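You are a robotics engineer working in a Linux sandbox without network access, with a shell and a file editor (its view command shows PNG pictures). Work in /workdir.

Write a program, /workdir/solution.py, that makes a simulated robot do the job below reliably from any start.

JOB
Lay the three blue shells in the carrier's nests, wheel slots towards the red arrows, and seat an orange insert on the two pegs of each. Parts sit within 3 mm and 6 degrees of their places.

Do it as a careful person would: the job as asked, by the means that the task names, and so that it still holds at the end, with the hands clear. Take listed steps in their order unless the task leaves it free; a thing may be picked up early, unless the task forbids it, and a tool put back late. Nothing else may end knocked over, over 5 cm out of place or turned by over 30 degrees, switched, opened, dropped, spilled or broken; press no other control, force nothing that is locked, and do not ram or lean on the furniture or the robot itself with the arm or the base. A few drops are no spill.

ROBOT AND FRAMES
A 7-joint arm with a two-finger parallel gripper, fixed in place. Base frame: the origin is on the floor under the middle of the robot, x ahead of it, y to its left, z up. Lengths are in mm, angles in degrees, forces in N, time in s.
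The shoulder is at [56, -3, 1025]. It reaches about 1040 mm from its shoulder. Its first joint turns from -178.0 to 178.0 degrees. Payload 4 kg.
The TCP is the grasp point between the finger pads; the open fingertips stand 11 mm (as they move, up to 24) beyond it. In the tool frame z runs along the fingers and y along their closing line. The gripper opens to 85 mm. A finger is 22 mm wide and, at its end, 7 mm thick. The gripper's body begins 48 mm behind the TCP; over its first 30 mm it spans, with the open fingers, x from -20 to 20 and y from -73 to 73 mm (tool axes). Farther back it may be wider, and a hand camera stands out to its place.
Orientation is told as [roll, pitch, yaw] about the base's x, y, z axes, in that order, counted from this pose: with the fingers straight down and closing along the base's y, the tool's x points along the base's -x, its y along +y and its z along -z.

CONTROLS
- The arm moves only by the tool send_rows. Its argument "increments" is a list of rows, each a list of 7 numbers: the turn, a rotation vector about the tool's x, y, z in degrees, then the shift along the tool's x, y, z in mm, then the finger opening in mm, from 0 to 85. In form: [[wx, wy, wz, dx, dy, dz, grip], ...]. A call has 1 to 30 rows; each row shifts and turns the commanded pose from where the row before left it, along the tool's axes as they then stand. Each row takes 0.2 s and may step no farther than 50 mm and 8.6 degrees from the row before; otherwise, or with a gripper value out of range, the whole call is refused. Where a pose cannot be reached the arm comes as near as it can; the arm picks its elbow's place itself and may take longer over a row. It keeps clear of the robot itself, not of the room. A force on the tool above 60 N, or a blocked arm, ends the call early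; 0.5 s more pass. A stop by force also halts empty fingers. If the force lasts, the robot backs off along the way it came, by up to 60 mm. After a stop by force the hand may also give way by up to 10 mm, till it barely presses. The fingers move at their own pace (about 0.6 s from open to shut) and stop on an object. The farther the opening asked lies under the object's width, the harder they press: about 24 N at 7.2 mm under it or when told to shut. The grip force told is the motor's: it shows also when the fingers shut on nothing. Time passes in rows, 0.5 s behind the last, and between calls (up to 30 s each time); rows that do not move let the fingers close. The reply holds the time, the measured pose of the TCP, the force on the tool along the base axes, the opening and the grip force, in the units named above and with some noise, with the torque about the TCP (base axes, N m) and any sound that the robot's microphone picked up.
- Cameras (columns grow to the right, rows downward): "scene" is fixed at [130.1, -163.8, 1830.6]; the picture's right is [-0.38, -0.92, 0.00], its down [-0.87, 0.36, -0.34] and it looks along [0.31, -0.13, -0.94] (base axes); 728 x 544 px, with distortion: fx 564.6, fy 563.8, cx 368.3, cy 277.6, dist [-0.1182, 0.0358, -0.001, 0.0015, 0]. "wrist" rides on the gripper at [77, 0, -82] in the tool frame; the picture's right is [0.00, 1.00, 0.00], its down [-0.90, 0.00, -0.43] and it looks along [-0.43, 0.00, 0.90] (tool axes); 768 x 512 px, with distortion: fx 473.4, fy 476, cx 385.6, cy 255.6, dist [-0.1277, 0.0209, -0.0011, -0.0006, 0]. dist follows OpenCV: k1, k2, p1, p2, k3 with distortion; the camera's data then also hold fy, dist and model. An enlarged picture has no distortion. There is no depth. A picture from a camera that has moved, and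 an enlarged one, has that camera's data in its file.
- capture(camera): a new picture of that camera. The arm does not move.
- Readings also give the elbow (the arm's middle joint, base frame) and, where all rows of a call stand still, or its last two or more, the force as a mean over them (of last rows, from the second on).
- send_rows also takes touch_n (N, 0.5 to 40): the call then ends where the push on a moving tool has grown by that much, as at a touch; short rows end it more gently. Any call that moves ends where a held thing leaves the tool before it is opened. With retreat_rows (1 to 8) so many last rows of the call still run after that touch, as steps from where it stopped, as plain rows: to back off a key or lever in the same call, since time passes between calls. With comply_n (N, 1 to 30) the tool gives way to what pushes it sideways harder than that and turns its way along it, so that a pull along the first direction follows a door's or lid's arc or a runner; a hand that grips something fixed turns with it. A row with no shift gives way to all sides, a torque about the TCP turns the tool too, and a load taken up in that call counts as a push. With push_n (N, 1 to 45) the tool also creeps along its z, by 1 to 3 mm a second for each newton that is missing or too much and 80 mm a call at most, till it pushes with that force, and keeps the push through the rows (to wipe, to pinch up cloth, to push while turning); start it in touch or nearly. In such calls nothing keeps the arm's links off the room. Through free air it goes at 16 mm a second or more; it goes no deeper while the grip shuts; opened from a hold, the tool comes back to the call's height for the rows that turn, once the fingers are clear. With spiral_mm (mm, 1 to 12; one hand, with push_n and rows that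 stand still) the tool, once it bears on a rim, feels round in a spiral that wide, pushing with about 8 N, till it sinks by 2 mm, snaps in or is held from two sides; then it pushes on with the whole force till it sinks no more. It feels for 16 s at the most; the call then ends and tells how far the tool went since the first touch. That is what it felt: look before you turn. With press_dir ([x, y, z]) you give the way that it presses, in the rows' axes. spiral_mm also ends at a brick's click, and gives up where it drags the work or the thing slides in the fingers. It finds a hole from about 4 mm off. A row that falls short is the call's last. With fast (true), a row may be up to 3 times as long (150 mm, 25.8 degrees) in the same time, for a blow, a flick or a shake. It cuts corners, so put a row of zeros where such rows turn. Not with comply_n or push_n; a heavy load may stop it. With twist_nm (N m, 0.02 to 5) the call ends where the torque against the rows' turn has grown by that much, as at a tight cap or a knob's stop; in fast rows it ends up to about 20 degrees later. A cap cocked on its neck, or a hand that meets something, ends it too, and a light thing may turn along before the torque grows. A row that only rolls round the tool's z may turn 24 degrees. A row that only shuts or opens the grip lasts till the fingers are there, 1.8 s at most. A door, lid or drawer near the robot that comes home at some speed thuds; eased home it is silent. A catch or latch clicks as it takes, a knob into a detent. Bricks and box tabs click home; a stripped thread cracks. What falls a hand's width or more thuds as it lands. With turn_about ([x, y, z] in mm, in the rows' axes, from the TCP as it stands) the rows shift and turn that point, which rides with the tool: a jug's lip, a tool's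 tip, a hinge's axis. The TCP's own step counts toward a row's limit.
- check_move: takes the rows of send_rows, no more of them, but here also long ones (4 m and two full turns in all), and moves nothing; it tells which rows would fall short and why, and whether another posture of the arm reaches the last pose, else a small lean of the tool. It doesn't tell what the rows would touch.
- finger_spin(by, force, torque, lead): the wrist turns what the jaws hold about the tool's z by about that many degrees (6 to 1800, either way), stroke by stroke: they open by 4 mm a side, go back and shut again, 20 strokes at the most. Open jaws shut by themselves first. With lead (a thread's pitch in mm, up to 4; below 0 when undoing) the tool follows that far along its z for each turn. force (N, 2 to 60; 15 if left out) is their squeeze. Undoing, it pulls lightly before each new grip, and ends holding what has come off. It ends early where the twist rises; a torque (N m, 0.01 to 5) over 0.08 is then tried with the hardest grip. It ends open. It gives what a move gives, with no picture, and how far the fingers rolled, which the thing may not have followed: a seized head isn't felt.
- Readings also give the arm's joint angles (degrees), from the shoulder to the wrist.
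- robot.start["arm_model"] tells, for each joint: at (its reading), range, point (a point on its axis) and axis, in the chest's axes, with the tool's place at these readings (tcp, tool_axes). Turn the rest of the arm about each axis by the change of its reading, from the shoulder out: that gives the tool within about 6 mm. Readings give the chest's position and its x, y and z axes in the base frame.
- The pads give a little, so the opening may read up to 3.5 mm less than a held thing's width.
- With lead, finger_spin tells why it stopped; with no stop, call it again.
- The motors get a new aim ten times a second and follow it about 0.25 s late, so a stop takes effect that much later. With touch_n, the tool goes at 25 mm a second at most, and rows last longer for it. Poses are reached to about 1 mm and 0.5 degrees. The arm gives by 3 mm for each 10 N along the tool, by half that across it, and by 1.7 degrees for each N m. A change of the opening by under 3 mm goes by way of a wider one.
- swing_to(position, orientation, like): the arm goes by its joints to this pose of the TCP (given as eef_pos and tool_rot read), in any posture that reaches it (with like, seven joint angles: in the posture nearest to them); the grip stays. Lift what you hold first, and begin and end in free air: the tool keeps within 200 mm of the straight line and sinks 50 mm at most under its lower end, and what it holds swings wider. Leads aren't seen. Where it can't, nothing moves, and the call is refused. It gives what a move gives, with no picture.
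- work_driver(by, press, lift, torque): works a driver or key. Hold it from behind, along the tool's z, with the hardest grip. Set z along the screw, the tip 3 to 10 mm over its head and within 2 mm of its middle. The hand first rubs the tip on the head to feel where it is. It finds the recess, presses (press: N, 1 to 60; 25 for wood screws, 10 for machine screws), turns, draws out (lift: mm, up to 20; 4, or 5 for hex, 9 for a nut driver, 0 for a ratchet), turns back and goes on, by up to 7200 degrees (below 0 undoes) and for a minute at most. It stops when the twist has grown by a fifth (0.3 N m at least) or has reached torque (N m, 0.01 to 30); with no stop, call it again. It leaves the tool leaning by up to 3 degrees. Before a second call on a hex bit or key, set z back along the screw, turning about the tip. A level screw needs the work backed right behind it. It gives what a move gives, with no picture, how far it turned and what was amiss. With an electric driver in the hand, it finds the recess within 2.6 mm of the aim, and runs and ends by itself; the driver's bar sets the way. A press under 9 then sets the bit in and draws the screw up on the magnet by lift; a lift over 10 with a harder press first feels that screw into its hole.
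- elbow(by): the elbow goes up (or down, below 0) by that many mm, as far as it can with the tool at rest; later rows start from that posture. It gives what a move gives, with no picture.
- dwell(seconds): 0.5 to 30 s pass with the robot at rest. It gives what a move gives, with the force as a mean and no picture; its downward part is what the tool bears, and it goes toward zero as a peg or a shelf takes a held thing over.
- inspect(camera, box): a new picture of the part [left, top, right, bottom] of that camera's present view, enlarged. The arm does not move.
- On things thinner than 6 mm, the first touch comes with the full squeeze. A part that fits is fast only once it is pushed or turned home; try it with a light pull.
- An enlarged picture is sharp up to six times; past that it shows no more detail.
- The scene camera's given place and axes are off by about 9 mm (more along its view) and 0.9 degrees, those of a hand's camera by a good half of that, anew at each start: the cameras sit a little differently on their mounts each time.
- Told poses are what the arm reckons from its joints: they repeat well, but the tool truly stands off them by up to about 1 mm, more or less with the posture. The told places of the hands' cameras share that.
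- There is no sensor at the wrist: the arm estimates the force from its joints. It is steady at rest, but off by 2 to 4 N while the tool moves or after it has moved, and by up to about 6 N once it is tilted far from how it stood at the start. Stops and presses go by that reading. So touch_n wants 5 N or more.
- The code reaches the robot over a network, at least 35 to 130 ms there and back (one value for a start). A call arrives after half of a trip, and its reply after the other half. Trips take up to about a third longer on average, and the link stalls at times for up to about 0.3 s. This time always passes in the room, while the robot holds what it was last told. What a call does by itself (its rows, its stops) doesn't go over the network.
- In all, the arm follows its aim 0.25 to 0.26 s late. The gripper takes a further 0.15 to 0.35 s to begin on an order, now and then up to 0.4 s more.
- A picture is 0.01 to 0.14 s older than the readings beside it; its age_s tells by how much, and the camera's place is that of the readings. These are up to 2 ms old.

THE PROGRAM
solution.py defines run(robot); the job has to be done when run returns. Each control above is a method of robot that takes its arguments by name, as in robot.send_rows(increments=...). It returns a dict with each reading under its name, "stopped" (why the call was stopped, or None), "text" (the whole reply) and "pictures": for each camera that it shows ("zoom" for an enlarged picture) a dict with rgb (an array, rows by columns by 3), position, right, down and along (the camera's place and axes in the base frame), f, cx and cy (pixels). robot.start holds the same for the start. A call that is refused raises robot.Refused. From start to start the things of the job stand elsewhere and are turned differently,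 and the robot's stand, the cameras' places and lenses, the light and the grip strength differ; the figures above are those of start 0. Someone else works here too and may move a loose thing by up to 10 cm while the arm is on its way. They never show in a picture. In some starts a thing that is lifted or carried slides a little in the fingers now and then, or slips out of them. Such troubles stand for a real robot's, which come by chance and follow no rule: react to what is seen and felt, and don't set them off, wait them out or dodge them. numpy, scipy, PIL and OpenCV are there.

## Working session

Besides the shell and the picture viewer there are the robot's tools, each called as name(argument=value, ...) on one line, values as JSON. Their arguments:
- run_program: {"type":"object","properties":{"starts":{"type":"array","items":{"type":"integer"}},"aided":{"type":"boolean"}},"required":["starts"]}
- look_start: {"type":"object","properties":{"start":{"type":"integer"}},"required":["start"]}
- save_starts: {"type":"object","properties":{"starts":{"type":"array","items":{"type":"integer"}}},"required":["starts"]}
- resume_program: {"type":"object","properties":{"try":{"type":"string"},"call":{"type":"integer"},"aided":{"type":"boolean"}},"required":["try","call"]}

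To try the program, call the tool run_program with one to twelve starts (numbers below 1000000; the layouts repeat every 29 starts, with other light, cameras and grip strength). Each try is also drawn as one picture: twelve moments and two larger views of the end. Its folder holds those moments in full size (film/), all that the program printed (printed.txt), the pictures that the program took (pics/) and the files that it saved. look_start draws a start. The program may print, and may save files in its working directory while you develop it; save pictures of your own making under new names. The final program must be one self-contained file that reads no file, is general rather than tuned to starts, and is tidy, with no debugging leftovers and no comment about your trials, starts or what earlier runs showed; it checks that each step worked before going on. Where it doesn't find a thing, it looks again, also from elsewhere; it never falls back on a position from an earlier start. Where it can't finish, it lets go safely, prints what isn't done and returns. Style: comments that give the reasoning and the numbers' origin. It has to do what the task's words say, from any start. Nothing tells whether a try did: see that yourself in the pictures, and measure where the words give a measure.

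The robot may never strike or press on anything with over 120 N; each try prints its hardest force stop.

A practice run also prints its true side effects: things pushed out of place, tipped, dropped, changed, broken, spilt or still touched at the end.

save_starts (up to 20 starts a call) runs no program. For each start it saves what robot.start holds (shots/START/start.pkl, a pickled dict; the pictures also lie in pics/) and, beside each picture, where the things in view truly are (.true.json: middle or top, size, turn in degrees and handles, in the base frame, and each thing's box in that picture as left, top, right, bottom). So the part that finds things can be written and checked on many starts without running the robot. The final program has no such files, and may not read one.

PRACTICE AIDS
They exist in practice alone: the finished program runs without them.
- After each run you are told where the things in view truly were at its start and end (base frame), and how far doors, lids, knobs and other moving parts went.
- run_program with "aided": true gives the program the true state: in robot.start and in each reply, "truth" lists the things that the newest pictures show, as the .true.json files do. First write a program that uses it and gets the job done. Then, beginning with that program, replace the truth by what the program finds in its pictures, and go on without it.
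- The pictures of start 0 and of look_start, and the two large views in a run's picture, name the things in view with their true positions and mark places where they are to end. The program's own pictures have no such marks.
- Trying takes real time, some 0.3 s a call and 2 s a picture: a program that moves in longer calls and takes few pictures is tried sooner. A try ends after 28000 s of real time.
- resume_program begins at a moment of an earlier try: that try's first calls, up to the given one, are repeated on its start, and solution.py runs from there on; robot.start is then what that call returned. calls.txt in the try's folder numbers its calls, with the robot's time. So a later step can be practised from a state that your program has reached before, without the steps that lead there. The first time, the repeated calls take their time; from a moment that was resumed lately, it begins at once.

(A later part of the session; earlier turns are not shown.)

```bash
cd /workdir && ls && wc -l src/* && cat build.sh && cat src/1_geometry.py src/2_vision.py
```

```text
__pycache__
build.sh
dev
pics
runs
shots
solution.py
src
start0
  107 src/1_geometry.py
  211 src/2_vision.py
  107 src/3_models.py
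  111 src/4_arm.py
  156 src/5_find.py
  440 src/6_job.py
 1132 total
#!/bin/sh
cd /workdir; cat src/[1-6]*.py > dev/lib.py
if [ "$1" = final ]; then cp dev/lib.py solution.py; else cat dev/lib.py dev/debug.py $1 > solution.py; fi
python3 -m py_compile solution.py
"""Lay three shells in the carrier's nests and seat an insert on the pegs of each.

Everything is found with the hand camera, by fitting the outlines of the parts to its pictures.
Each round of work looks at how things stand, does the next step and checks it, so a part that
was moved, slid in the fingers or fell is simply found again.

Lengths are in mm, angles in degrees, forces in N. A pose is a 4 x 4 matrix, in the base frame
unless it is said otherwise.
"""
from copy import copy
from itertools import permutations

import cv2
import numpy as np
from numpy.linalg import inv, norm
from scipy.optimize import least_squares
from scipy.spatial.transform import Rotation


class Trouble(Exception):
    """A step did not go as planned, and has to be begun again from a new look."""


# ------------------------------------------------------------------------------------ poses

DOWN = np.diag([-1.0, 1.0, -1.0])       # the tool's axes at roll = pitch = yaw = 0
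UP = np.array([0.0, 0.0, 1.0])


def pose(axes, place):
    T = np.eye(4)
    T[:3, :3], T[:3, 3] = axes, place
    return T


def spin(rotation_vector):
    return Rotation.from_rotvec(rotation_vector, degrees=True).as_matrix()


def nudge(x):
    """The pose made of a shift x[:3] and a rotation vector x[3:6]."""
    return pose(spin(x[3:6]), x[:3])


def flat(x, y, z, yaw=0.0):
    return pose(spin(yaw * UP), [x, y, z])


def hand(place, yaw, lean=(0, 0, 0)):
    """A tool pose: fingers down, turned by yaw, then tipped by the rotation vector lean."""
    return pose(spin(lean) @ spin(yaw * UP) @ DOWN, place)


def apply(T, points):
    return np.asarray(points, float) @ T[:3, :3].T + T[:3, 3]


def at_height(T, z):
    return pose(T[:3, :3], [T[0, 3], T[1, 3], z])


def raised(T, by):
    return at_height(T, T[2, 3] + by)


def wrap(angle):
    return (angle + 180) % 360 - 180


def bearing(v):
    return np.degrees(np.arctan2(v[1], v[0]))


def tip_to(direction):
    """The rotation vector that takes the vertical to this direction by the shortest way."""
    axis = np.cross(UP, direction)
    return axis / max(norm(axis), 1e-9) * np.degrees(np.arctan2(norm(axis), direction[2]))


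def yaw_and_lean(axes):
    lean = tip_to(axes[:, 2])
    return bearing((spin(lean).T @ axes)[:, 0]), lean


def tilt(T):
    return norm(tip_to(T[:3, 2]))


def yaw_of(T):
    return yaw_and_lean(T[:3, :3])[0]


def levelled(T):
    return flat(*T[:3, 3], yaw_of(T))


def gap(A, B):
    """How far two poses are apart: (distance, angle)."""
    D = inv(A) @ B
    return norm(D[:3, 3]), np.degrees(Rotation.from_matrix(D[:3, :3]).magnitude())


def near(A, B, distance, angle):
    apart = gap(A, B)
    return apart[0] <= distance and apart[1] <= angle


# ------------------------------------------------------------------------------------ pictures

def excess(rgb, a, b):
    """How much channel a exceeds channel b, as a ratio, so that shadows hardly change it.
    The 30 grey levels below the line keep the grain of dark places from counting as colour."""
    return (rgb[..., a] - rgb[..., b]) / (rgb[..., a] + rgb[..., b] + 30)


def dark(rgb):
    return -rgb.mean(-1) / 255


def shell_tone(rgb):
    """A difference, not a ratio: with a ratio the blurred edge of a light shell spreads outward."""
    return rgb @ np.float32([-0.5, -0.5, 1]) / 255


def blue(rgb):
    return excess(rgb, 2, 1)


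def orange(rgb):
    return excess(rgb, 0, 1)


def warm(rgb):
    return excess(rgb, 0, 2)


# Each limit lies about half way between the thing's own colour and its nearest neighbour's.
def is_shell(rgb):
    """Shells read blue 0.05 to 0.11 and warm under -0.1; white under blue light reads up to 0.03
    and -0.05. In glare a shell's blue and green are both cut off, and only its red still tells."""
    tinted = (blue(rgb) > 0.02) & (blue(rgb) < 0.2) & (warm(rgb) < -0.075)
    return tinted | (rgb[..., 2] > 248) & (warm(rgb) < -0.05)


def is_arrow(rgb):
    """Arrows read orange about 0.45 and, unlike inserts, hold as much blue as green."""
    return (orange(rgb) > 0.25) & (blue(rgb) > -0.15)


def is_mat(rgb):
    """Only the bench's mat has more green than both red and blue."""
    return (orange(rgb) < -0.06) & (blue(rgb) < -0.015)


class View:
    """A picture of the hand camera, with the poses of the tool and of the camera."""

    def __init__(self, picture, tool, mount):
        self.rgb = picture["rgb"].astype(np.float32)
        self.tool, self.camera = tool, tool @ mount
        self.focal = np.array([picture["f"], picture.get("fy", picture["f"])])
        self.centre = np.array([picture["cx"], picture["cy"]])
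        self.dist = np.array(picture.get("dist", np.zeros(5)), float)
        self.layers = {}

    def project(self, points):
        """Pixels of points given in the camera's frame."""
        x, y = (points[:, :2] / np.maximum(points[:, 2:], 1.0)).T
        k1, k2, p1, p2, k3 = self.dist
        r = np.minimum(x * x + y * y, 2.0)      # the lens model only holds within the picture
        scale = 1 + r * (k1 + r * (k2 + r * k3))
        return np.c_[x * scale + 2 * p1 * x * y + p2 * (r + 2 * x * x),
                     y * scale + p1 * (r + 2 * y * y) + 2 * p2 * x * y] * self.focal + self.centre

    def pixels(self, points):
        return self.project(apply(inv(self.camera), points))

    def rays(self, pixels):
        """Lines of sight through these pixels, as directions in the base frame."""
        ideal = cv2.undistortPoints(((np.array(pixels, float) - self.centre) / self.focal)[:, None],
                                    np.eye(3), self.dist)[:, 0]
        return np.c_[ideal, np.ones(len(ideal))] @ self.camera[:3, :3].T

    def on_level(self, pixels, z):
        rays, eye = self.rays(pixels), self.camera[:3, 3]
        return eye + rays * (z - eye[2]) / np.minimum(rays[:, 2:], -1e-3)

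    def sample(self, image, points):
        """The values of an image at a grid (rows x columns x 3) of points; zero outside it."""
        pixels = self.pixels(points.reshape(-1, 3)).reshape(*points.shape[:2], 2)
        return cv2.remap(image.astype(np.float32), pixels.astype(np.float32), None, cv2.INTER_LINEAR)

    def layer(self, tone):
        if tone not in self.layers:
            self.layers[tone] = cv2.GaussianBlur(tone(self.rgb), (0, 0), 0.8)
        return self.layers[tone]

    def mask(self, test):
        return test(cv2.GaussianBlur(self.rgb, (0, 0), 0.8)).astype(np.uint8)


def depth_in(hull, points):
    """How far points lie inside a convex polygon; below zero outside it."""
    edges = np.roll(hull, -1, 0) - hull
    inward = np.c_[-edges[:, 1], edges[:, 0]] / (norm(edges, axis=1)[:, None] + 1e-12)
    return (points @ inward.T - np.sum(hull * inward, 1)).min(1)


class Shape:
    """A thing as convex solids, less holes. A hole is one or more rings that one looks through.
    The tone is higher on the thing than around it, and there at least `least`. Step is the spacing
    of outline points, and spread is by how many pixels blur may seem to fatten or thin the thing."""

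    def __init__(self, tone, step, solids, holes=(), least=-np.inf, spread=1e-3):
        self.tone, self.step, self.least, self.spread = tone, step, least, spread
        self.parts = [(-1, solid) for solid in solids]
        self.parts += [(k, ring) for k, hole in enumerate(holes) for ring in hole]
        self.corners = np.vstack([corners for _, corners in self.parts])

    def outline(self, T):
        """Points of the silhouette at pose T in the camera's frame, and the edges they lie on."""
        hulls, points, edges, owner = [], [], [], []
        for k, (hole, corners) in enumerate(self.parts):
            seen = apply(T, corners)
            seen = seen[:, :2] / seen[:, 2:]
            order = cv2.convexHull(seen.astype(np.float32), returnPoints=False).ravel()
            hulls.append(seen[order])
            loop = corners[order if hole < 0 else order[::-1]]
            sides = np.roll(loop, -1, 0) - loop
            counts = np.maximum(1, np.round(norm(sides, axis=1) / self.step)).astype(int)
            side = np.repeat(np.arange(len(loop)), counts)
            along = np.concatenate([(np.arange(n) + 0.5) / n for n in counts])
            points.append(loop[side] + sides[side] * along[:, None])
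            edges.append(sides[side])
            owner.append(np.full(len(side), k))
        points, edges, owner = np.vstack(points), np.vstack(edges), np.concatenate(owner)
        seen = apply(T, points)
        group = np.array([hole for hole, _ in self.parts])[owner]
        keep = np.ones(len(points), bool)
        for k, (hole, _) in enumerate(self.parts):
            others = (group == hole) & (owner != k)
            depth = depth_in(hulls[k], seen[others, :2] / seen[others, 2:]) * seen[others, 2]
            keep[others] &= depth < -0.2 if hole < 0 else depth > 0.05
        return points[keep], edges[keep]


def match(view, shape, T, reach):
    """Look across the outline, up to reach mm each way, for the steepest fall of the shape's tone.
    Gives the outline's points, the pixels found, the normals in the picture and weights."""
    points, edges = shape.outline(T)
    pixels = view.project(apply(T, points))
    inside = np.all((pixels > 3) & (pixels < np.array(view.rgb.shape[1::-1]) - 4), axis=1)
    if inside.sum() < 10:
        return None
    points, edges, pixels = points[inside], edges[inside], pixels[inside]
    along = view.project(apply(T, points + 0.01 * edges)) - pixels
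    along /= norm(along, axis=1)[:, None] + 1e-12
    normals = np.c_[along[:, 1], -along[:, 0]]
    span = int(np.clip(np.ceil(reach * view.focal[0] / np.median(apply(T, points)[:, 2])), 3, 60))
    steps = np.arange(-span - 1, span + 2)
    lines = pixels[:, None] + steps[None, :, None] * normals[:, None]
    profile = sum(cv2.remap(view.layer(shape.tone), (lines + k * along[:, None]).astype(np.float32),
                            None, cv2.INTER_LINEAR, borderMode=cv2.BORDER_REPLICATE)
                  for k in (-1, 0, 1)) / 3
    fall = profile[:, :-2] - profile[:, 2:]
    best = np.argmax(fall * np.exp(-0.5 * (steps[1:-1] / span) ** 2), 1)    # near edges first
    peak = np.clip(best, 1, 2 * span - 1)
    a, b, c = (fall[np.arange(len(peak)), peak + k] for k in (-1, 0, 1))
    offset = peak - span + np.clip(0.5 * (a - c) / np.minimum(a - 2 * b + c, -1e-6), -1, 1)
    weights = np.clip(b / (abs(np.percentile(b, 70)) + 1e-6), 0, 1) ** 2 * (best == peak)
    weights *= profile[np.arange(len(peak)), peak - 1] > shape.least
    return points, pixels + offset[:, None] * normals, normals, weights


def solve(sightings, doubt, reaches):
    """Gauss-Newton fit of unknowns x, each zero within its doubt, with one round for each reach.
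    A sighting is (view, shape, place), where place(x) is the shape's pose in the camera's frame.
    Gives x and, for each sighting, the share of the outline that lies on an edge in the picture."""
    doubt = np.array(doubt, float)
    x, free = np.zeros(len(doubt)), np.flatnonzero(doubt)
    for reach in reaches:
        normal, gradient, hits = np.diag(doubt[free] ** -2), x[free] / doubt[free] ** 2, []
        for view, shape, place in sightings:
            found = match(view, shape, place(x), reach)
            if found is None:
                hits.append(0.0)
                continue
            points, pixels, normals, weights = found
            misses = np.array([np.sum((view.project(apply(place(x + d), points)) - pixels) * normals, 1)
                               for d in [0, *1e-3 * np.eye(len(x))[free]]])
            miss, slopes = misses[0], (misses[1:] - misses[0]) / 1e-3
            per_mm = view.focal[0] / np.median(apply(place(x), points)[:, 2])
            # What all edges miss by alike is the blur's doing, as far as the shape allows for that.
            miss -= weights @ miss / (weights.sum() + shape.spread ** -2)
            hits.append(np.mean((abs(miss) < max(1.0, 0.3 * per_mm)) & (weights > 0.1)))
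            # Edges far off belong to something else, a finger or a glint, and count for little.
            weights = weights / (1 + (miss / max(0.5, reach * per_mm / 3)) ** 2) ** 2
            slopes -= (slopes @ weights)[:, None] / (weights.sum() + shape.spread ** -2)
            normal += (slopes * weights) @ slopes.T
            gradient = gradient + slopes @ (weights * miss)
        x[free] -= np.linalg.solve(normal, gradient)
    return x, hits


def narrowing(first, last):
    """Reaches that shrink by a quarter each round, and three more rounds to settle."""
    return [*np.geomspace(first, last, int(np.log(first / last) / np.log(4 / 3)) + 1), last, last, last]


def locate(views, shapes, guess, doubt, reach):
    """The pose near the guess that fits these views best, and the share of the outline found.
    The doubt is that of shifts along and turns about the thing's own axes."""
    sightings = [(view, shape, lambda x, T=inv(view.camera) @ guess: T @ nudge(x))
                 for view in views for shape in shapes]
    x, hits = solve(sightings, doubt, narrowing(reach, shapes[0].step / 2))
    return guess @ nudge(x), float(np.mean(hits))
```

```bash
cd /workdir && cat src/3_models.py src/4_arm.py src/5_find.py
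```

```text
# ------------------------------------------------------------------------------------ the parts
# The dimensions below are those of the parts themselves, measured in enlarged pictures from all
# sides. Each part has its origin in the middle of its underside, and z up.

def mirrored(half, axis=1):
    other = np.array(half, float)[::-1]
    other[:, axis] *= -1
    return np.vstack([half, other])


def ring(corners, z):
    return np.c_[np.array(corners, float), np.broadcast_to(z, len(corners))]


def prism(corners, bottom, top):
    return np.vstack([ring(corners, bottom), ring(corners, top)])


def circle(x, y, radius, sides=12):
    angles = np.arange(sides) * 2 * np.pi / sides
    return np.c_[x + radius * np.cos(angles), y + radius * np.sin(angles)]


# The carrier: origin on top of the plate in the middle nest, x towards the arrows.
PLATE = 12.0                            # its thickness
NESTS = (-100.0, 0.0, 100.0)            # the nests' y
ARROW = np.array([59.4, -35.0, 0.0])    # the middle of a nest's arrow, from that nest
NEST_OUTSIDE = mirrored([(-51.9, 13.3), (-30.3, 27.8), (5.1, 30.6), (35.2, 27.6), (53.6, 13.5)])
NEST_TOP = mirrored([(-49.5, 11.5), (-28.5, 25.1), (5.0, 27.6), (33.5, 25.0), (51.3, 11.5)])
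NEST_FLOOR = mirrored([(-37.5, 9.6), (-24.2, 18.8), (4.2, 20.9), (27.5, 18.9), (37.9, 9.6)])
RINGS = Shape(dark, 3, [prism(NEST_OUTSIDE + [0, y], 0, 5.5) for y in NESTS],
              [[ring(NEST_FLOOR + [0, y], 0), ring(NEST_TOP + [0, y], 5.5)] for y in NESTS])

# The instruction card, an A3 sheet that leans back behind the carrier: origin in the middle of
# its foot, x away from the robot. It is the one tall thing near the work.
CARD_HALF_WIDTH, CARD_HEIGHT, CARD_SLOPE = 210.0, 283.0, 0.319
CARD = Shape(lambda rgb: rgb[..., 0] / 255, 4,
             [np.array([(CARD_SLOPE * z, y, z) for y, z in
                        mirrored([(CARD_HALF_WIDTH, 0), (CARD_HALF_WIDTH, CARD_HEIGHT)], 0)])])

# The shell, open side up: x towards the wheel slot.
SHELL_RIM = ring(mirrored([(-63.6, 13.0), (-37.8, 34.9), (6.0, 39.8), (43.7, 33.8), (63.6, 12.9)]),
                 [21.2, 26.1, 28.2, 25.2, 19.2, 19.2, 25.2, 28.2, 26.1, 21.2])
SHELL_WIDTH, SHELL_LENGTH = 79.6, 127.2
SHELL_FLOOR = 2.0


def shell_shape():
    base = ring(mirrored([(-38.0, 9.5), (-24.5, 18.6), (4.0, 20.6), (28.0, 18.9), (38.0, 9.5)]), 0)
    bilge = ring(mirrored([(-55.5, 12.6), (-32.9, 29.8), (5.1, 32.7), (37.1, 29.4), (55.7, 14.1)]), 10.5)
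    # The rim has two notches a side, 2.6 deep: the body ends there, and the rest stands on it.
    notch = SHELL_RIM + (bilge - SHELL_RIM) * 2.6 / (SHELL_RIM[:, 2:] - 10.5)

    def crest(side, start, end):
        wall = np.array([edge[side] + (edge[(side + 1) % 10] - edge[side]) * part
                         for edge in (notch, SHELL_RIM) for part in (start, end)])
        return np.vstack([wall, wall * [0.96, 0.95, 1]])

    half = [crest(0, 0, 1), crest(1, 0, 0.09), crest(1, 0.53, 1), crest(2, 0, 0.43),
            crest(2, 0.9, 1), crest(3, 0, 1)]
    return Shape(shell_tone, 2, [np.vstack([base, bilge, notch]), crest(4, 0, 1), crest(9, 0, 1), *half,
                           *(part * [1, -1, 1] for part in half)])


SHELL = shell_shape()
# The narrow wheel slot and the wide window at the tail tell the two ends apart.
OPENINGS = Shape(shell_tone, 1, [], [[ring(mirrored([(38.5, 2.4), (56.0, 2.4)]), [2, 11, 11, 2])],
                               [ring(mirrored([(-54.0, 5.0), (-39.0, 7.3)]), [11, 2, 2, 11])]])
PEG_PLACES = ((-7.0, 11.0), (7.0, 11.0))
PEG_TOP = 7.4
PEGS = Shape(warm, 0.3, [np.vstack([ring(circle(x, y, radius), z) for radius, z in
                                    ((0.75, 2.5), (0.75, 6.7), (0.65, 7.05), (0.4, 7.3), (0.1, PEG_TOP))])
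                         for x, y in PEG_PLACES])

# The insert: four keys on thin arms, fanning out from a spine at +y that has the two holes.
# Seated, it lies on the shell's floor, with the same middle and the same axes.
INSERT_WIDTH, INSERT_LENGTH = 27.8, 55.3


def insert_shape():
    def arm(start, end):
        side = np.array([end[1] - start[1], start[0] - end[0]]) / norm(np.subtract(end, start))
        section = mirrored([(0.45, 0.83), (0.81, 1.26), (1.0, 2.88), (0.86, 3.56)], 0)
        return np.array([[*(point + across * side), z] for point in (start, end) for across, z in section])

    half = [prism([(0.94, -13.82), (12.43, -13.02), (10.35, -5.67), (0.87, -5.84)], 0.3, 3.5),
            prism([(18.91, -12.72), (27.64, -5.94), (21.9, -0.44), (14.08, -5.99)], 0.3, 3.5),
            prism(circle(17.39, 5.32, 1.81, 8), 0.86, 3.5),
            arm((1.68, 9.5), (2.36, -6.5)), arm((5.57, 9.5), (8.85, -6.5)),
            arm((8.41, 10), (15.61, -5.3)), arm((11.87, 12), (22.97, -1.5))]
    spine = prism(mirrored([(11.75, 13.94), (13.66, 11.56), (8.53, 9.85), (4.06, 8.99)], 0), 0.3, 3.45)
    solids = [spine, *half, *(part * [-1, 1, 1] for part in half)]
    for x, y, z in (solid.T for solid in solids):       # it stands 1 high, and thins towards its edges
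        z[:] = 1 + z * (1 - 0.4 * (x / 28) ** 2 - 0.08 * (y / 14) ** 2 + 0.09 * y / 14)
    return Shape(orange, 0.7, solids, least=0.06, spread=1)


INSERT = insert_shape()

# The ends of the open fingers, in the tool's frame: 22 wide, 7 thick, with bevelled corners.
# They are grey, so they are told from white by brightness and from the mat by its green.
FINGERS = Shape(lambda rgb: (2 * rgb[..., 0] - 3 * rgb[..., 1]) / 255, 1,
                [np.array([(x, side * y, z) for y in (42.4, 49.0)
                           for x, z in mirrored([(10.9, -14), (10.9, 8.3), (7.9, 11.3)], 0)])
                 for side in (-1, 1)])


# ------------------------------------------------------------------------------------ the arm

OPEN = 85.0
WRIST = 309.5       # from the wrist's centre to the TCP, by the arm's model
STRETCH = 715.0     # shoulder to wrist is 735 with the elbow straight; keep 20 in hand


def fingertips(opening):
    """How far the fingertips stand beyond the TCP: they swing on an arc as they shut."""
    return np.interp(opening, [0, 10, 20, 30, 40, 55, 70, 85],
                     [23.8, 24.4, 24.3, 23.6, 22.5, 20.0, 16.4, 11.0])


def hand_corners(opening):
    """The outermost points of fingers, knuckles, camera and wrist, in the tool's frame."""
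    knuckle = np.interp(opening, [0, 38, OPEN], [63, 63, 73])
    boxes = [(-11, 11, opening / 2 + 7, [fingertips(opening)]), (-20, 20, knuckle, [-48, -78]),
             (60, 95, 22, [-65, -100]), (-46, 80, 46, [-150, -WRIST])]
    return np.array([(x, y, z) for back, front, half, heights in boxes
                     for x in (back, front) for y in (-half, half) for z in heights])


class Arm:
    """Moves along straight lines. Each move is reckoned from the measured pose, so that errors
    do not add up and a stop needs no bookkeeping."""

    def __init__(self, robot):
        self.robot, self.fingers = robot, OPEN
        self.note(robot.start)
        self.shoulder = np.array([*robot.start["arm_model"]["point"][0][:2],
                                  robot.start["chest position"][2]])

    def note(self, reply):
        axes = Rotation.from_euler("xyz", reply["tool_rot"], degrees=True).as_matrix() @ DOWN
        self.reply, self.tool, self.opening = reply, pose(axes, reply["eef_pos"]), reply["opening"]

    def wrist(self, T):
        """Where the wrist is, from the shoulder, with the tool at T."""
        return apply(T, [0, 0, -WRIST]) - self.shoulder

    def reaches(self, T):
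        return 280 < norm(self.wrist(T)) < STRETCH      # the elbow folds no farther than to 245

    def twist(self, T):
        """The last joint's angle for this pose with the elbow up. It stops at 175 either way."""
        return wrap(yaw_and_lean(T[:3, :3] @ DOWN)[0] - bearing(self.wrist(T)) - 180)

    def line(self, goal, step=40):
        """Poses from here to the goal, turning the way round that the last joint allows."""
        (yaw, lean), (end_yaw, end_lean) = (yaw_and_lean(T[:3, :3] @ DOWN) for T in (self.tool, goal))
        joint = self.reply["joint angles"][6]
        turn = wrap(end_yaw - yaw)
        twist = (joint + wrap(self.twist(self.tool) - joint) + turn
                 - wrap(bearing(self.wrist(goal)) - bearing(self.wrist(self.tool))))
        if abs(twist) > 190:            # the elbow can swing out to make up for some 15 degrees
            turn -= 360 * np.sign(twist)
        shift = goal[:3, 3] - self.tool[:3, 3]
        # At more than 7 degrees a row the last joint lags, and the elbow is swung out to help.
        count = int(max(norm(shift) / step, (abs(turn) + norm(end_lean - lean)) / 7)) + 1
        return [hand(self.tool[:3, 3] + t * shift, yaw + t * turn, lean + t * (end_lean - lean))
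                for t in np.linspace(0, 1, count + 1)]

    def send(self, steps, **feel):
        """Send rows (turn and shift); gives the reason if they were stopped."""
        for first in range(0, len(steps), 30):
            rows = [[*map(float, step), float(self.fingers)] for step in steps[first:first + 30]]
            self.note(self.robot.send_rows(increments=rows, **feel))
            if self.reply["stopped"]:
                return self.reply["stopped"]
        return None

    def go(self, goal, step, **feel):
        way = self.line(goal, step)
        moves = [inv(a) @ b for a, b in zip(way, way[1:])]
        steps = [[*Rotation.from_matrix(D[:3, :3]).as_rotvec(degrees=True), *D[:3, 3]] for D in moves]
        return self.send(steps + [[0] * 6], **feel)     # the still row lets the arm catch up

    def move(self, goal, step=40, within=2.0):
        """Go through free air to the goal, and correct up to twice till it is within so many mm."""
        for _ in range(3):
            stopped = self.go(goal, step)
            if stopped:
                raise Trouble(f"the arm was stopped: {stopped}")
            if near(self.tool, goal, within, 1):
                break
        if not near(self.tool, goal, 4, 3):
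            raise Trouble("the arm did not reach its goal")

    def swing(self, goal):
        """Go to the goal by the joints, into the posture that has the elbow up."""
        angles = Rotation.from_matrix(goal[:3, :3] @ DOWN).as_euler("xyz", degrees=True)
        like = [float(bearing(self.wrist(goal))), 10, 0, 85, 0, 75, float(self.twist(goal))]
        self.note(self.robot.swing_to(position=goal[:3, 3].tolist(), orientation=angles.tolist(), like=like))

    def elbow_aside(self):
        """How far the elbow is from the upright plane through shoulder and wrist."""
        plane = flat(*self.shoulder, bearing(self.wrist(self.tool)))
        return abs(apply(inv(plane), self.reply["elbow"])[1])

    def feel(self, goal, step=5):
        """Go slowly towards the goal till something is touched; gives how much of the way is left.
        6 N is just above what the force estimate drifts by while the arm moves."""
        self.go(goal, step, touch_n=6)
        return gap(self.tool, goal)[0]

    def grip(self, opening):
        self.fingers = opening
        self.send([[0] * 6])
        return self.opening


# ------------------------------------------------------------------------------------ finding things

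# The hand camera's told place on the tool. It truly sits some mm off, which is measured first.
TOLD_MOUNT = pose(np.array([[0, 1, 0], [-0.9028, 0, -0.43], [-0.43, 0, 0.9028]]).T, [77, 0, -82])
HALF_TURN = flat(0, 0, 0, 180)
FOUND = 0.55        # share of an outline on edges: about 0.9 on the thing itself, under 0.4 elsewhere


def square(centre, half, step):
    """A level grid of points around the centre."""
    x, y = np.meshgrid(*2 * [np.arange(-half, half + step, step)])
    return centre + np.dstack([x, y, 0 * x])


def ring_seen(view, nests):
    """The share of these nests' walls that is darker than the plate inside and outside them."""
    probes = np.array([np.vstack([apply(nest, ring(corners, z)) for nest in nests]) for corners, z in
                       (((NEST_TOP + NEST_FLOOR) / 2, 3), (0.7 * NEST_FLOOR, 0), (1.2 * NEST_OUTSIDE, 0))])
    wall, floor, plate = -view.sample(view.layer(dark), probes)
    return np.mean(wall < 0.7 * np.minimum(floor, plate))


def spot_carrier(view):
    """The carrier's rough pose, or None. Any two red marks are tried as its outer arrows; their
    spacing gives its height, and the right pair puts dark rings where the nests should be."""
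    _, _, stats, centres = cv2.connectedComponentsWithStats(view.mask(is_arrow))
    marks = centres[1:][(stats[1:, cv2.CC_STAT_AREA] > 20) & (stats[1:, cv2.CC_STAT_AREA] < 1000)]
    if len(marks) < 2:
        return None
    eye, best, best_score = view.camera[:3, 3], None, 0.75
    for right, left in permutations(view.on_level(marks, eye[2] - 1) - eye, 2):
        drop = (NESTS[2] - NESTS[0]) / norm(left - right)
        if not 150 < drop < 700:        # printed carriers are smaller, and so seem much farther off
            continue
        T = flat(*(eye + drop * (left + right) / 2), bearing(left - right) - 90) @ flat(*-ARROW)
        score = ring_seen(view, [T @ flat(0, y, 0) for y in NESTS])
        if score > best_score:
            best, best_score = T, score
    return best


def calibrate(views, carrier):
    """The camera's true mount and the carrier's pose, from views of the carrier from several sides.
    The fingers, which are in every picture, tie the camera to the very place where they grip."""
    fingers = copy(views[0])
    fingers.layers = {FINGERS.tone: np.min([view.layer(FINGERS.tone) for view in views], 0)}

    def seen_by(tool, thing):
        return lambda x: inv(tool @ TOLD_MOUNT @ nudge(x[:6])) @ thing(x)

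    sightings = [(view, RINGS, seen_by(view.tool, lambda x: carrier @ flat(*x[6:]))) for view in views]
    sightings.append((fingers, FINGERS, seen_by(np.eye(4), lambda x: np.eye(4))))
    x, hits = solve(sightings, [5, 5, 5, 0.6, 0.6, 0.6, 15, 15, 15, 2], narrowing(16, 0.7))
    if min(hits[:-1]) < FOUND or hits[-1] < 0.4:    # a third of the fingers' outline is no real edge
        raise Trouble("the carrier and the fingers do not fit the pictures")
    return TOLD_MOUNT @ nudge(x[:6]), carrier @ flat(*x[6:])


def on_bench(view, mask, card):
    """What of a mask lies within the mat's outline, and not on the card, which has parts printed on it."""
    mat = cv2.findNonZero(cv2.morphologyEx(view.mask(is_mat), cv2.MORPH_OPEN, np.ones((7, 7))))
    if mat is None:
        return 0 * mask
    corners = apply(card, CARD.corners)
    border = np.vstack([np.linspace(a, b, 12) for a, b in zip(corners, np.roll(corners, -1, 0))])
    bench = cv2.fillPoly(0 * mask, [cv2.convexHull(mat)], 1)
    return mask * cv2.fillPoly(bench, [view.pixels(border).round().astype(np.int32)], 0)


def spot_shells(view, card, known):
    """Rough poses of the shells in view other than the known ones, either way round: the places
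    where, seen from above, blue fills a shell's rim and stops outside it."""
    step, bench = 3, card[2, 3]
    mask = cv2.morphologyEx(on_bench(view, view.mask(is_shell), card), cv2.MORPH_CLOSE, np.ones((7, 7)))
    for shell in known:
        cv2.fillPoly(mask, [cv2.convexHull(view.pixels(apply(shell, SHELL.corners)).astype(np.int32))], 0)
    grid = square(view.on_level([view.centre], bench + 20)[0], 480, step)
    plan = view.sample(mask, grid)
    yaws, scores = np.arange(0, 180, 10), []
    for yaw in yaws:
        depth = depth_in(apply(flat(0, 0, 0, yaw), SHELL_RIM[::-1])[:, :2],
                         square(0, 81, step)[..., :2].reshape(-1, 2)).reshape(55, 55)
        inside, around = depth > 0, (depth < -6) & (depth > -16)
        scores.append(cv2.filter2D(plan, -1, inside / inside.sum() - 0.6 * around / around.sum()))
    best, shells = np.max(scores, 0), []
    while best.max() > 0.45:
        peak = np.unravel_index(best.argmax(), best.shape)
        shells.append(flat(*grid[peak][:2], bench, yaws[np.argmax(scores, 0)[peak]]))
        best[norm(grid - grid[peak], axis=2) < 60] = 0
    return shells


def fit_shell(view, guess):
    """A blue shell's pose from a rough one that may be the wrong way round, or None."""
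    fits = []
    for start in (guess, guess @ HALF_TURN):
        shell = start
        for doubt, reach in (([10, 10, 0.3, 0.2, 0.2, 10], 14), ([10, 10, 10, 2, 2, 5], 10),
                             ([10, 10, 10, 5, 5, 5], 5)):
            shell, rim = locate([view], [SHELL], shell, doubt, reach)
        _, openings = locate([view], [OPENINGS], shell, [0.3, 0.3, 0, 0, 0, 0], 1.5)
        fits.append((rim + openings / 2, rim, shell))
    _, rim, shell = max(fits, key=lambda fit: fit[0])
    walls = view.sample(view.mask(is_shell), apply(shell, [SHELL_RIM * 0.8, SHELL_RIM * 0.9]))
    return shell if rim > FOUND and walls.mean() > 0.5 else None       # white shells lie about too


def orange_mask(view, z):
    """Where an insert at about height z may be. Inserts read orange 0.12 (in glare) to 0.35, and
    their wooden board 0 to 0.08 with the light, so the limit follows what is round them."""
    size = int(1.5 * INSERT_WIDTH * view.focal[0] / (view.camera[2, 3] - z))
    around = cv2.morphologyEx(view.layer(orange), cv2.MORPH_OPEN, np.ones((size, size)))
    mask = (view.layer(orange) > np.maximum(around + 0.07, 0.1)) & (view.layer(blue) < -0.08)
    return cv2.morphologyEx(mask.astype(np.uint8), cv2.MORPH_CLOSE, np.ones((3, 3)))


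def insert_patches(view, mask, z):
    """Convex outlines of the patches that have about an insert's size, and their places at height z."""
    patches = []
    for contour in cv2.findContours(mask, cv2.RETR_EXTERNAL, cv2.CHAIN_APPROX_NONE)[0]:
        if len(contour) >= 40:
            pixels = cv2.convexHull(contour)[:, 0].astype(float)
            centre, sides, _ = cv2.minAreaRect(view.on_level(pixels, z)[:, :2].astype(np.float32))
            if 0.6 * INSERT_LENGTH < max(sides) < 1.3 * INSERT_LENGTH and min(sides) > 8:
                patches.append((pixels, np.array([*centre, z])))
    return patches


def fit_insert(views, place):
    """The pose of the insert near this place, however it is tilted, or None. Its convex outline is
    fitted to all views, from all headings; two views settle which way it tilts. The fine outline
    is then fitted to the last view alone, since the arm's poses differ by more than it is exact."""
    directions = circle(0, 0, 1, 24).T
    extents = []
    for view in views:
        patches = insert_patches(view, orange_mask(view, place[2]), place[2])
        pixels, centre = min(patches, key=lambda patch: norm(patch[1] - place), default=(None, np.inf))
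        if norm(centre - place) > 25:
            return None
        extents.append((pixels @ directions).max(0))

    def misses(x, start):
        corners = apply(start @ nudge(x), INSERT.corners)
        return np.concatenate([(view.pixels(corners) @ directions).max(0) - extent
                               for view, extent in zip(views, extents)])

    fits = []
    for start in (flat(*place, yaw) for yaw in range(0, 360, 45)):
        fit = least_squares(misses, np.zeros(6), args=[start], max_nfev=25)
        rough = start @ nudge(fit.x)
        fits.append((tilt(rough) > 80, fit.cost, rough))
    rough = min(fits, key=lambda fit: fit[:2])[2]
    insert, hits = locate(views[-1:], [INSERT], rough, [3, 3, 3, 10, 10, 5], 2.5)
    return insert if hits > FOUND else None
```

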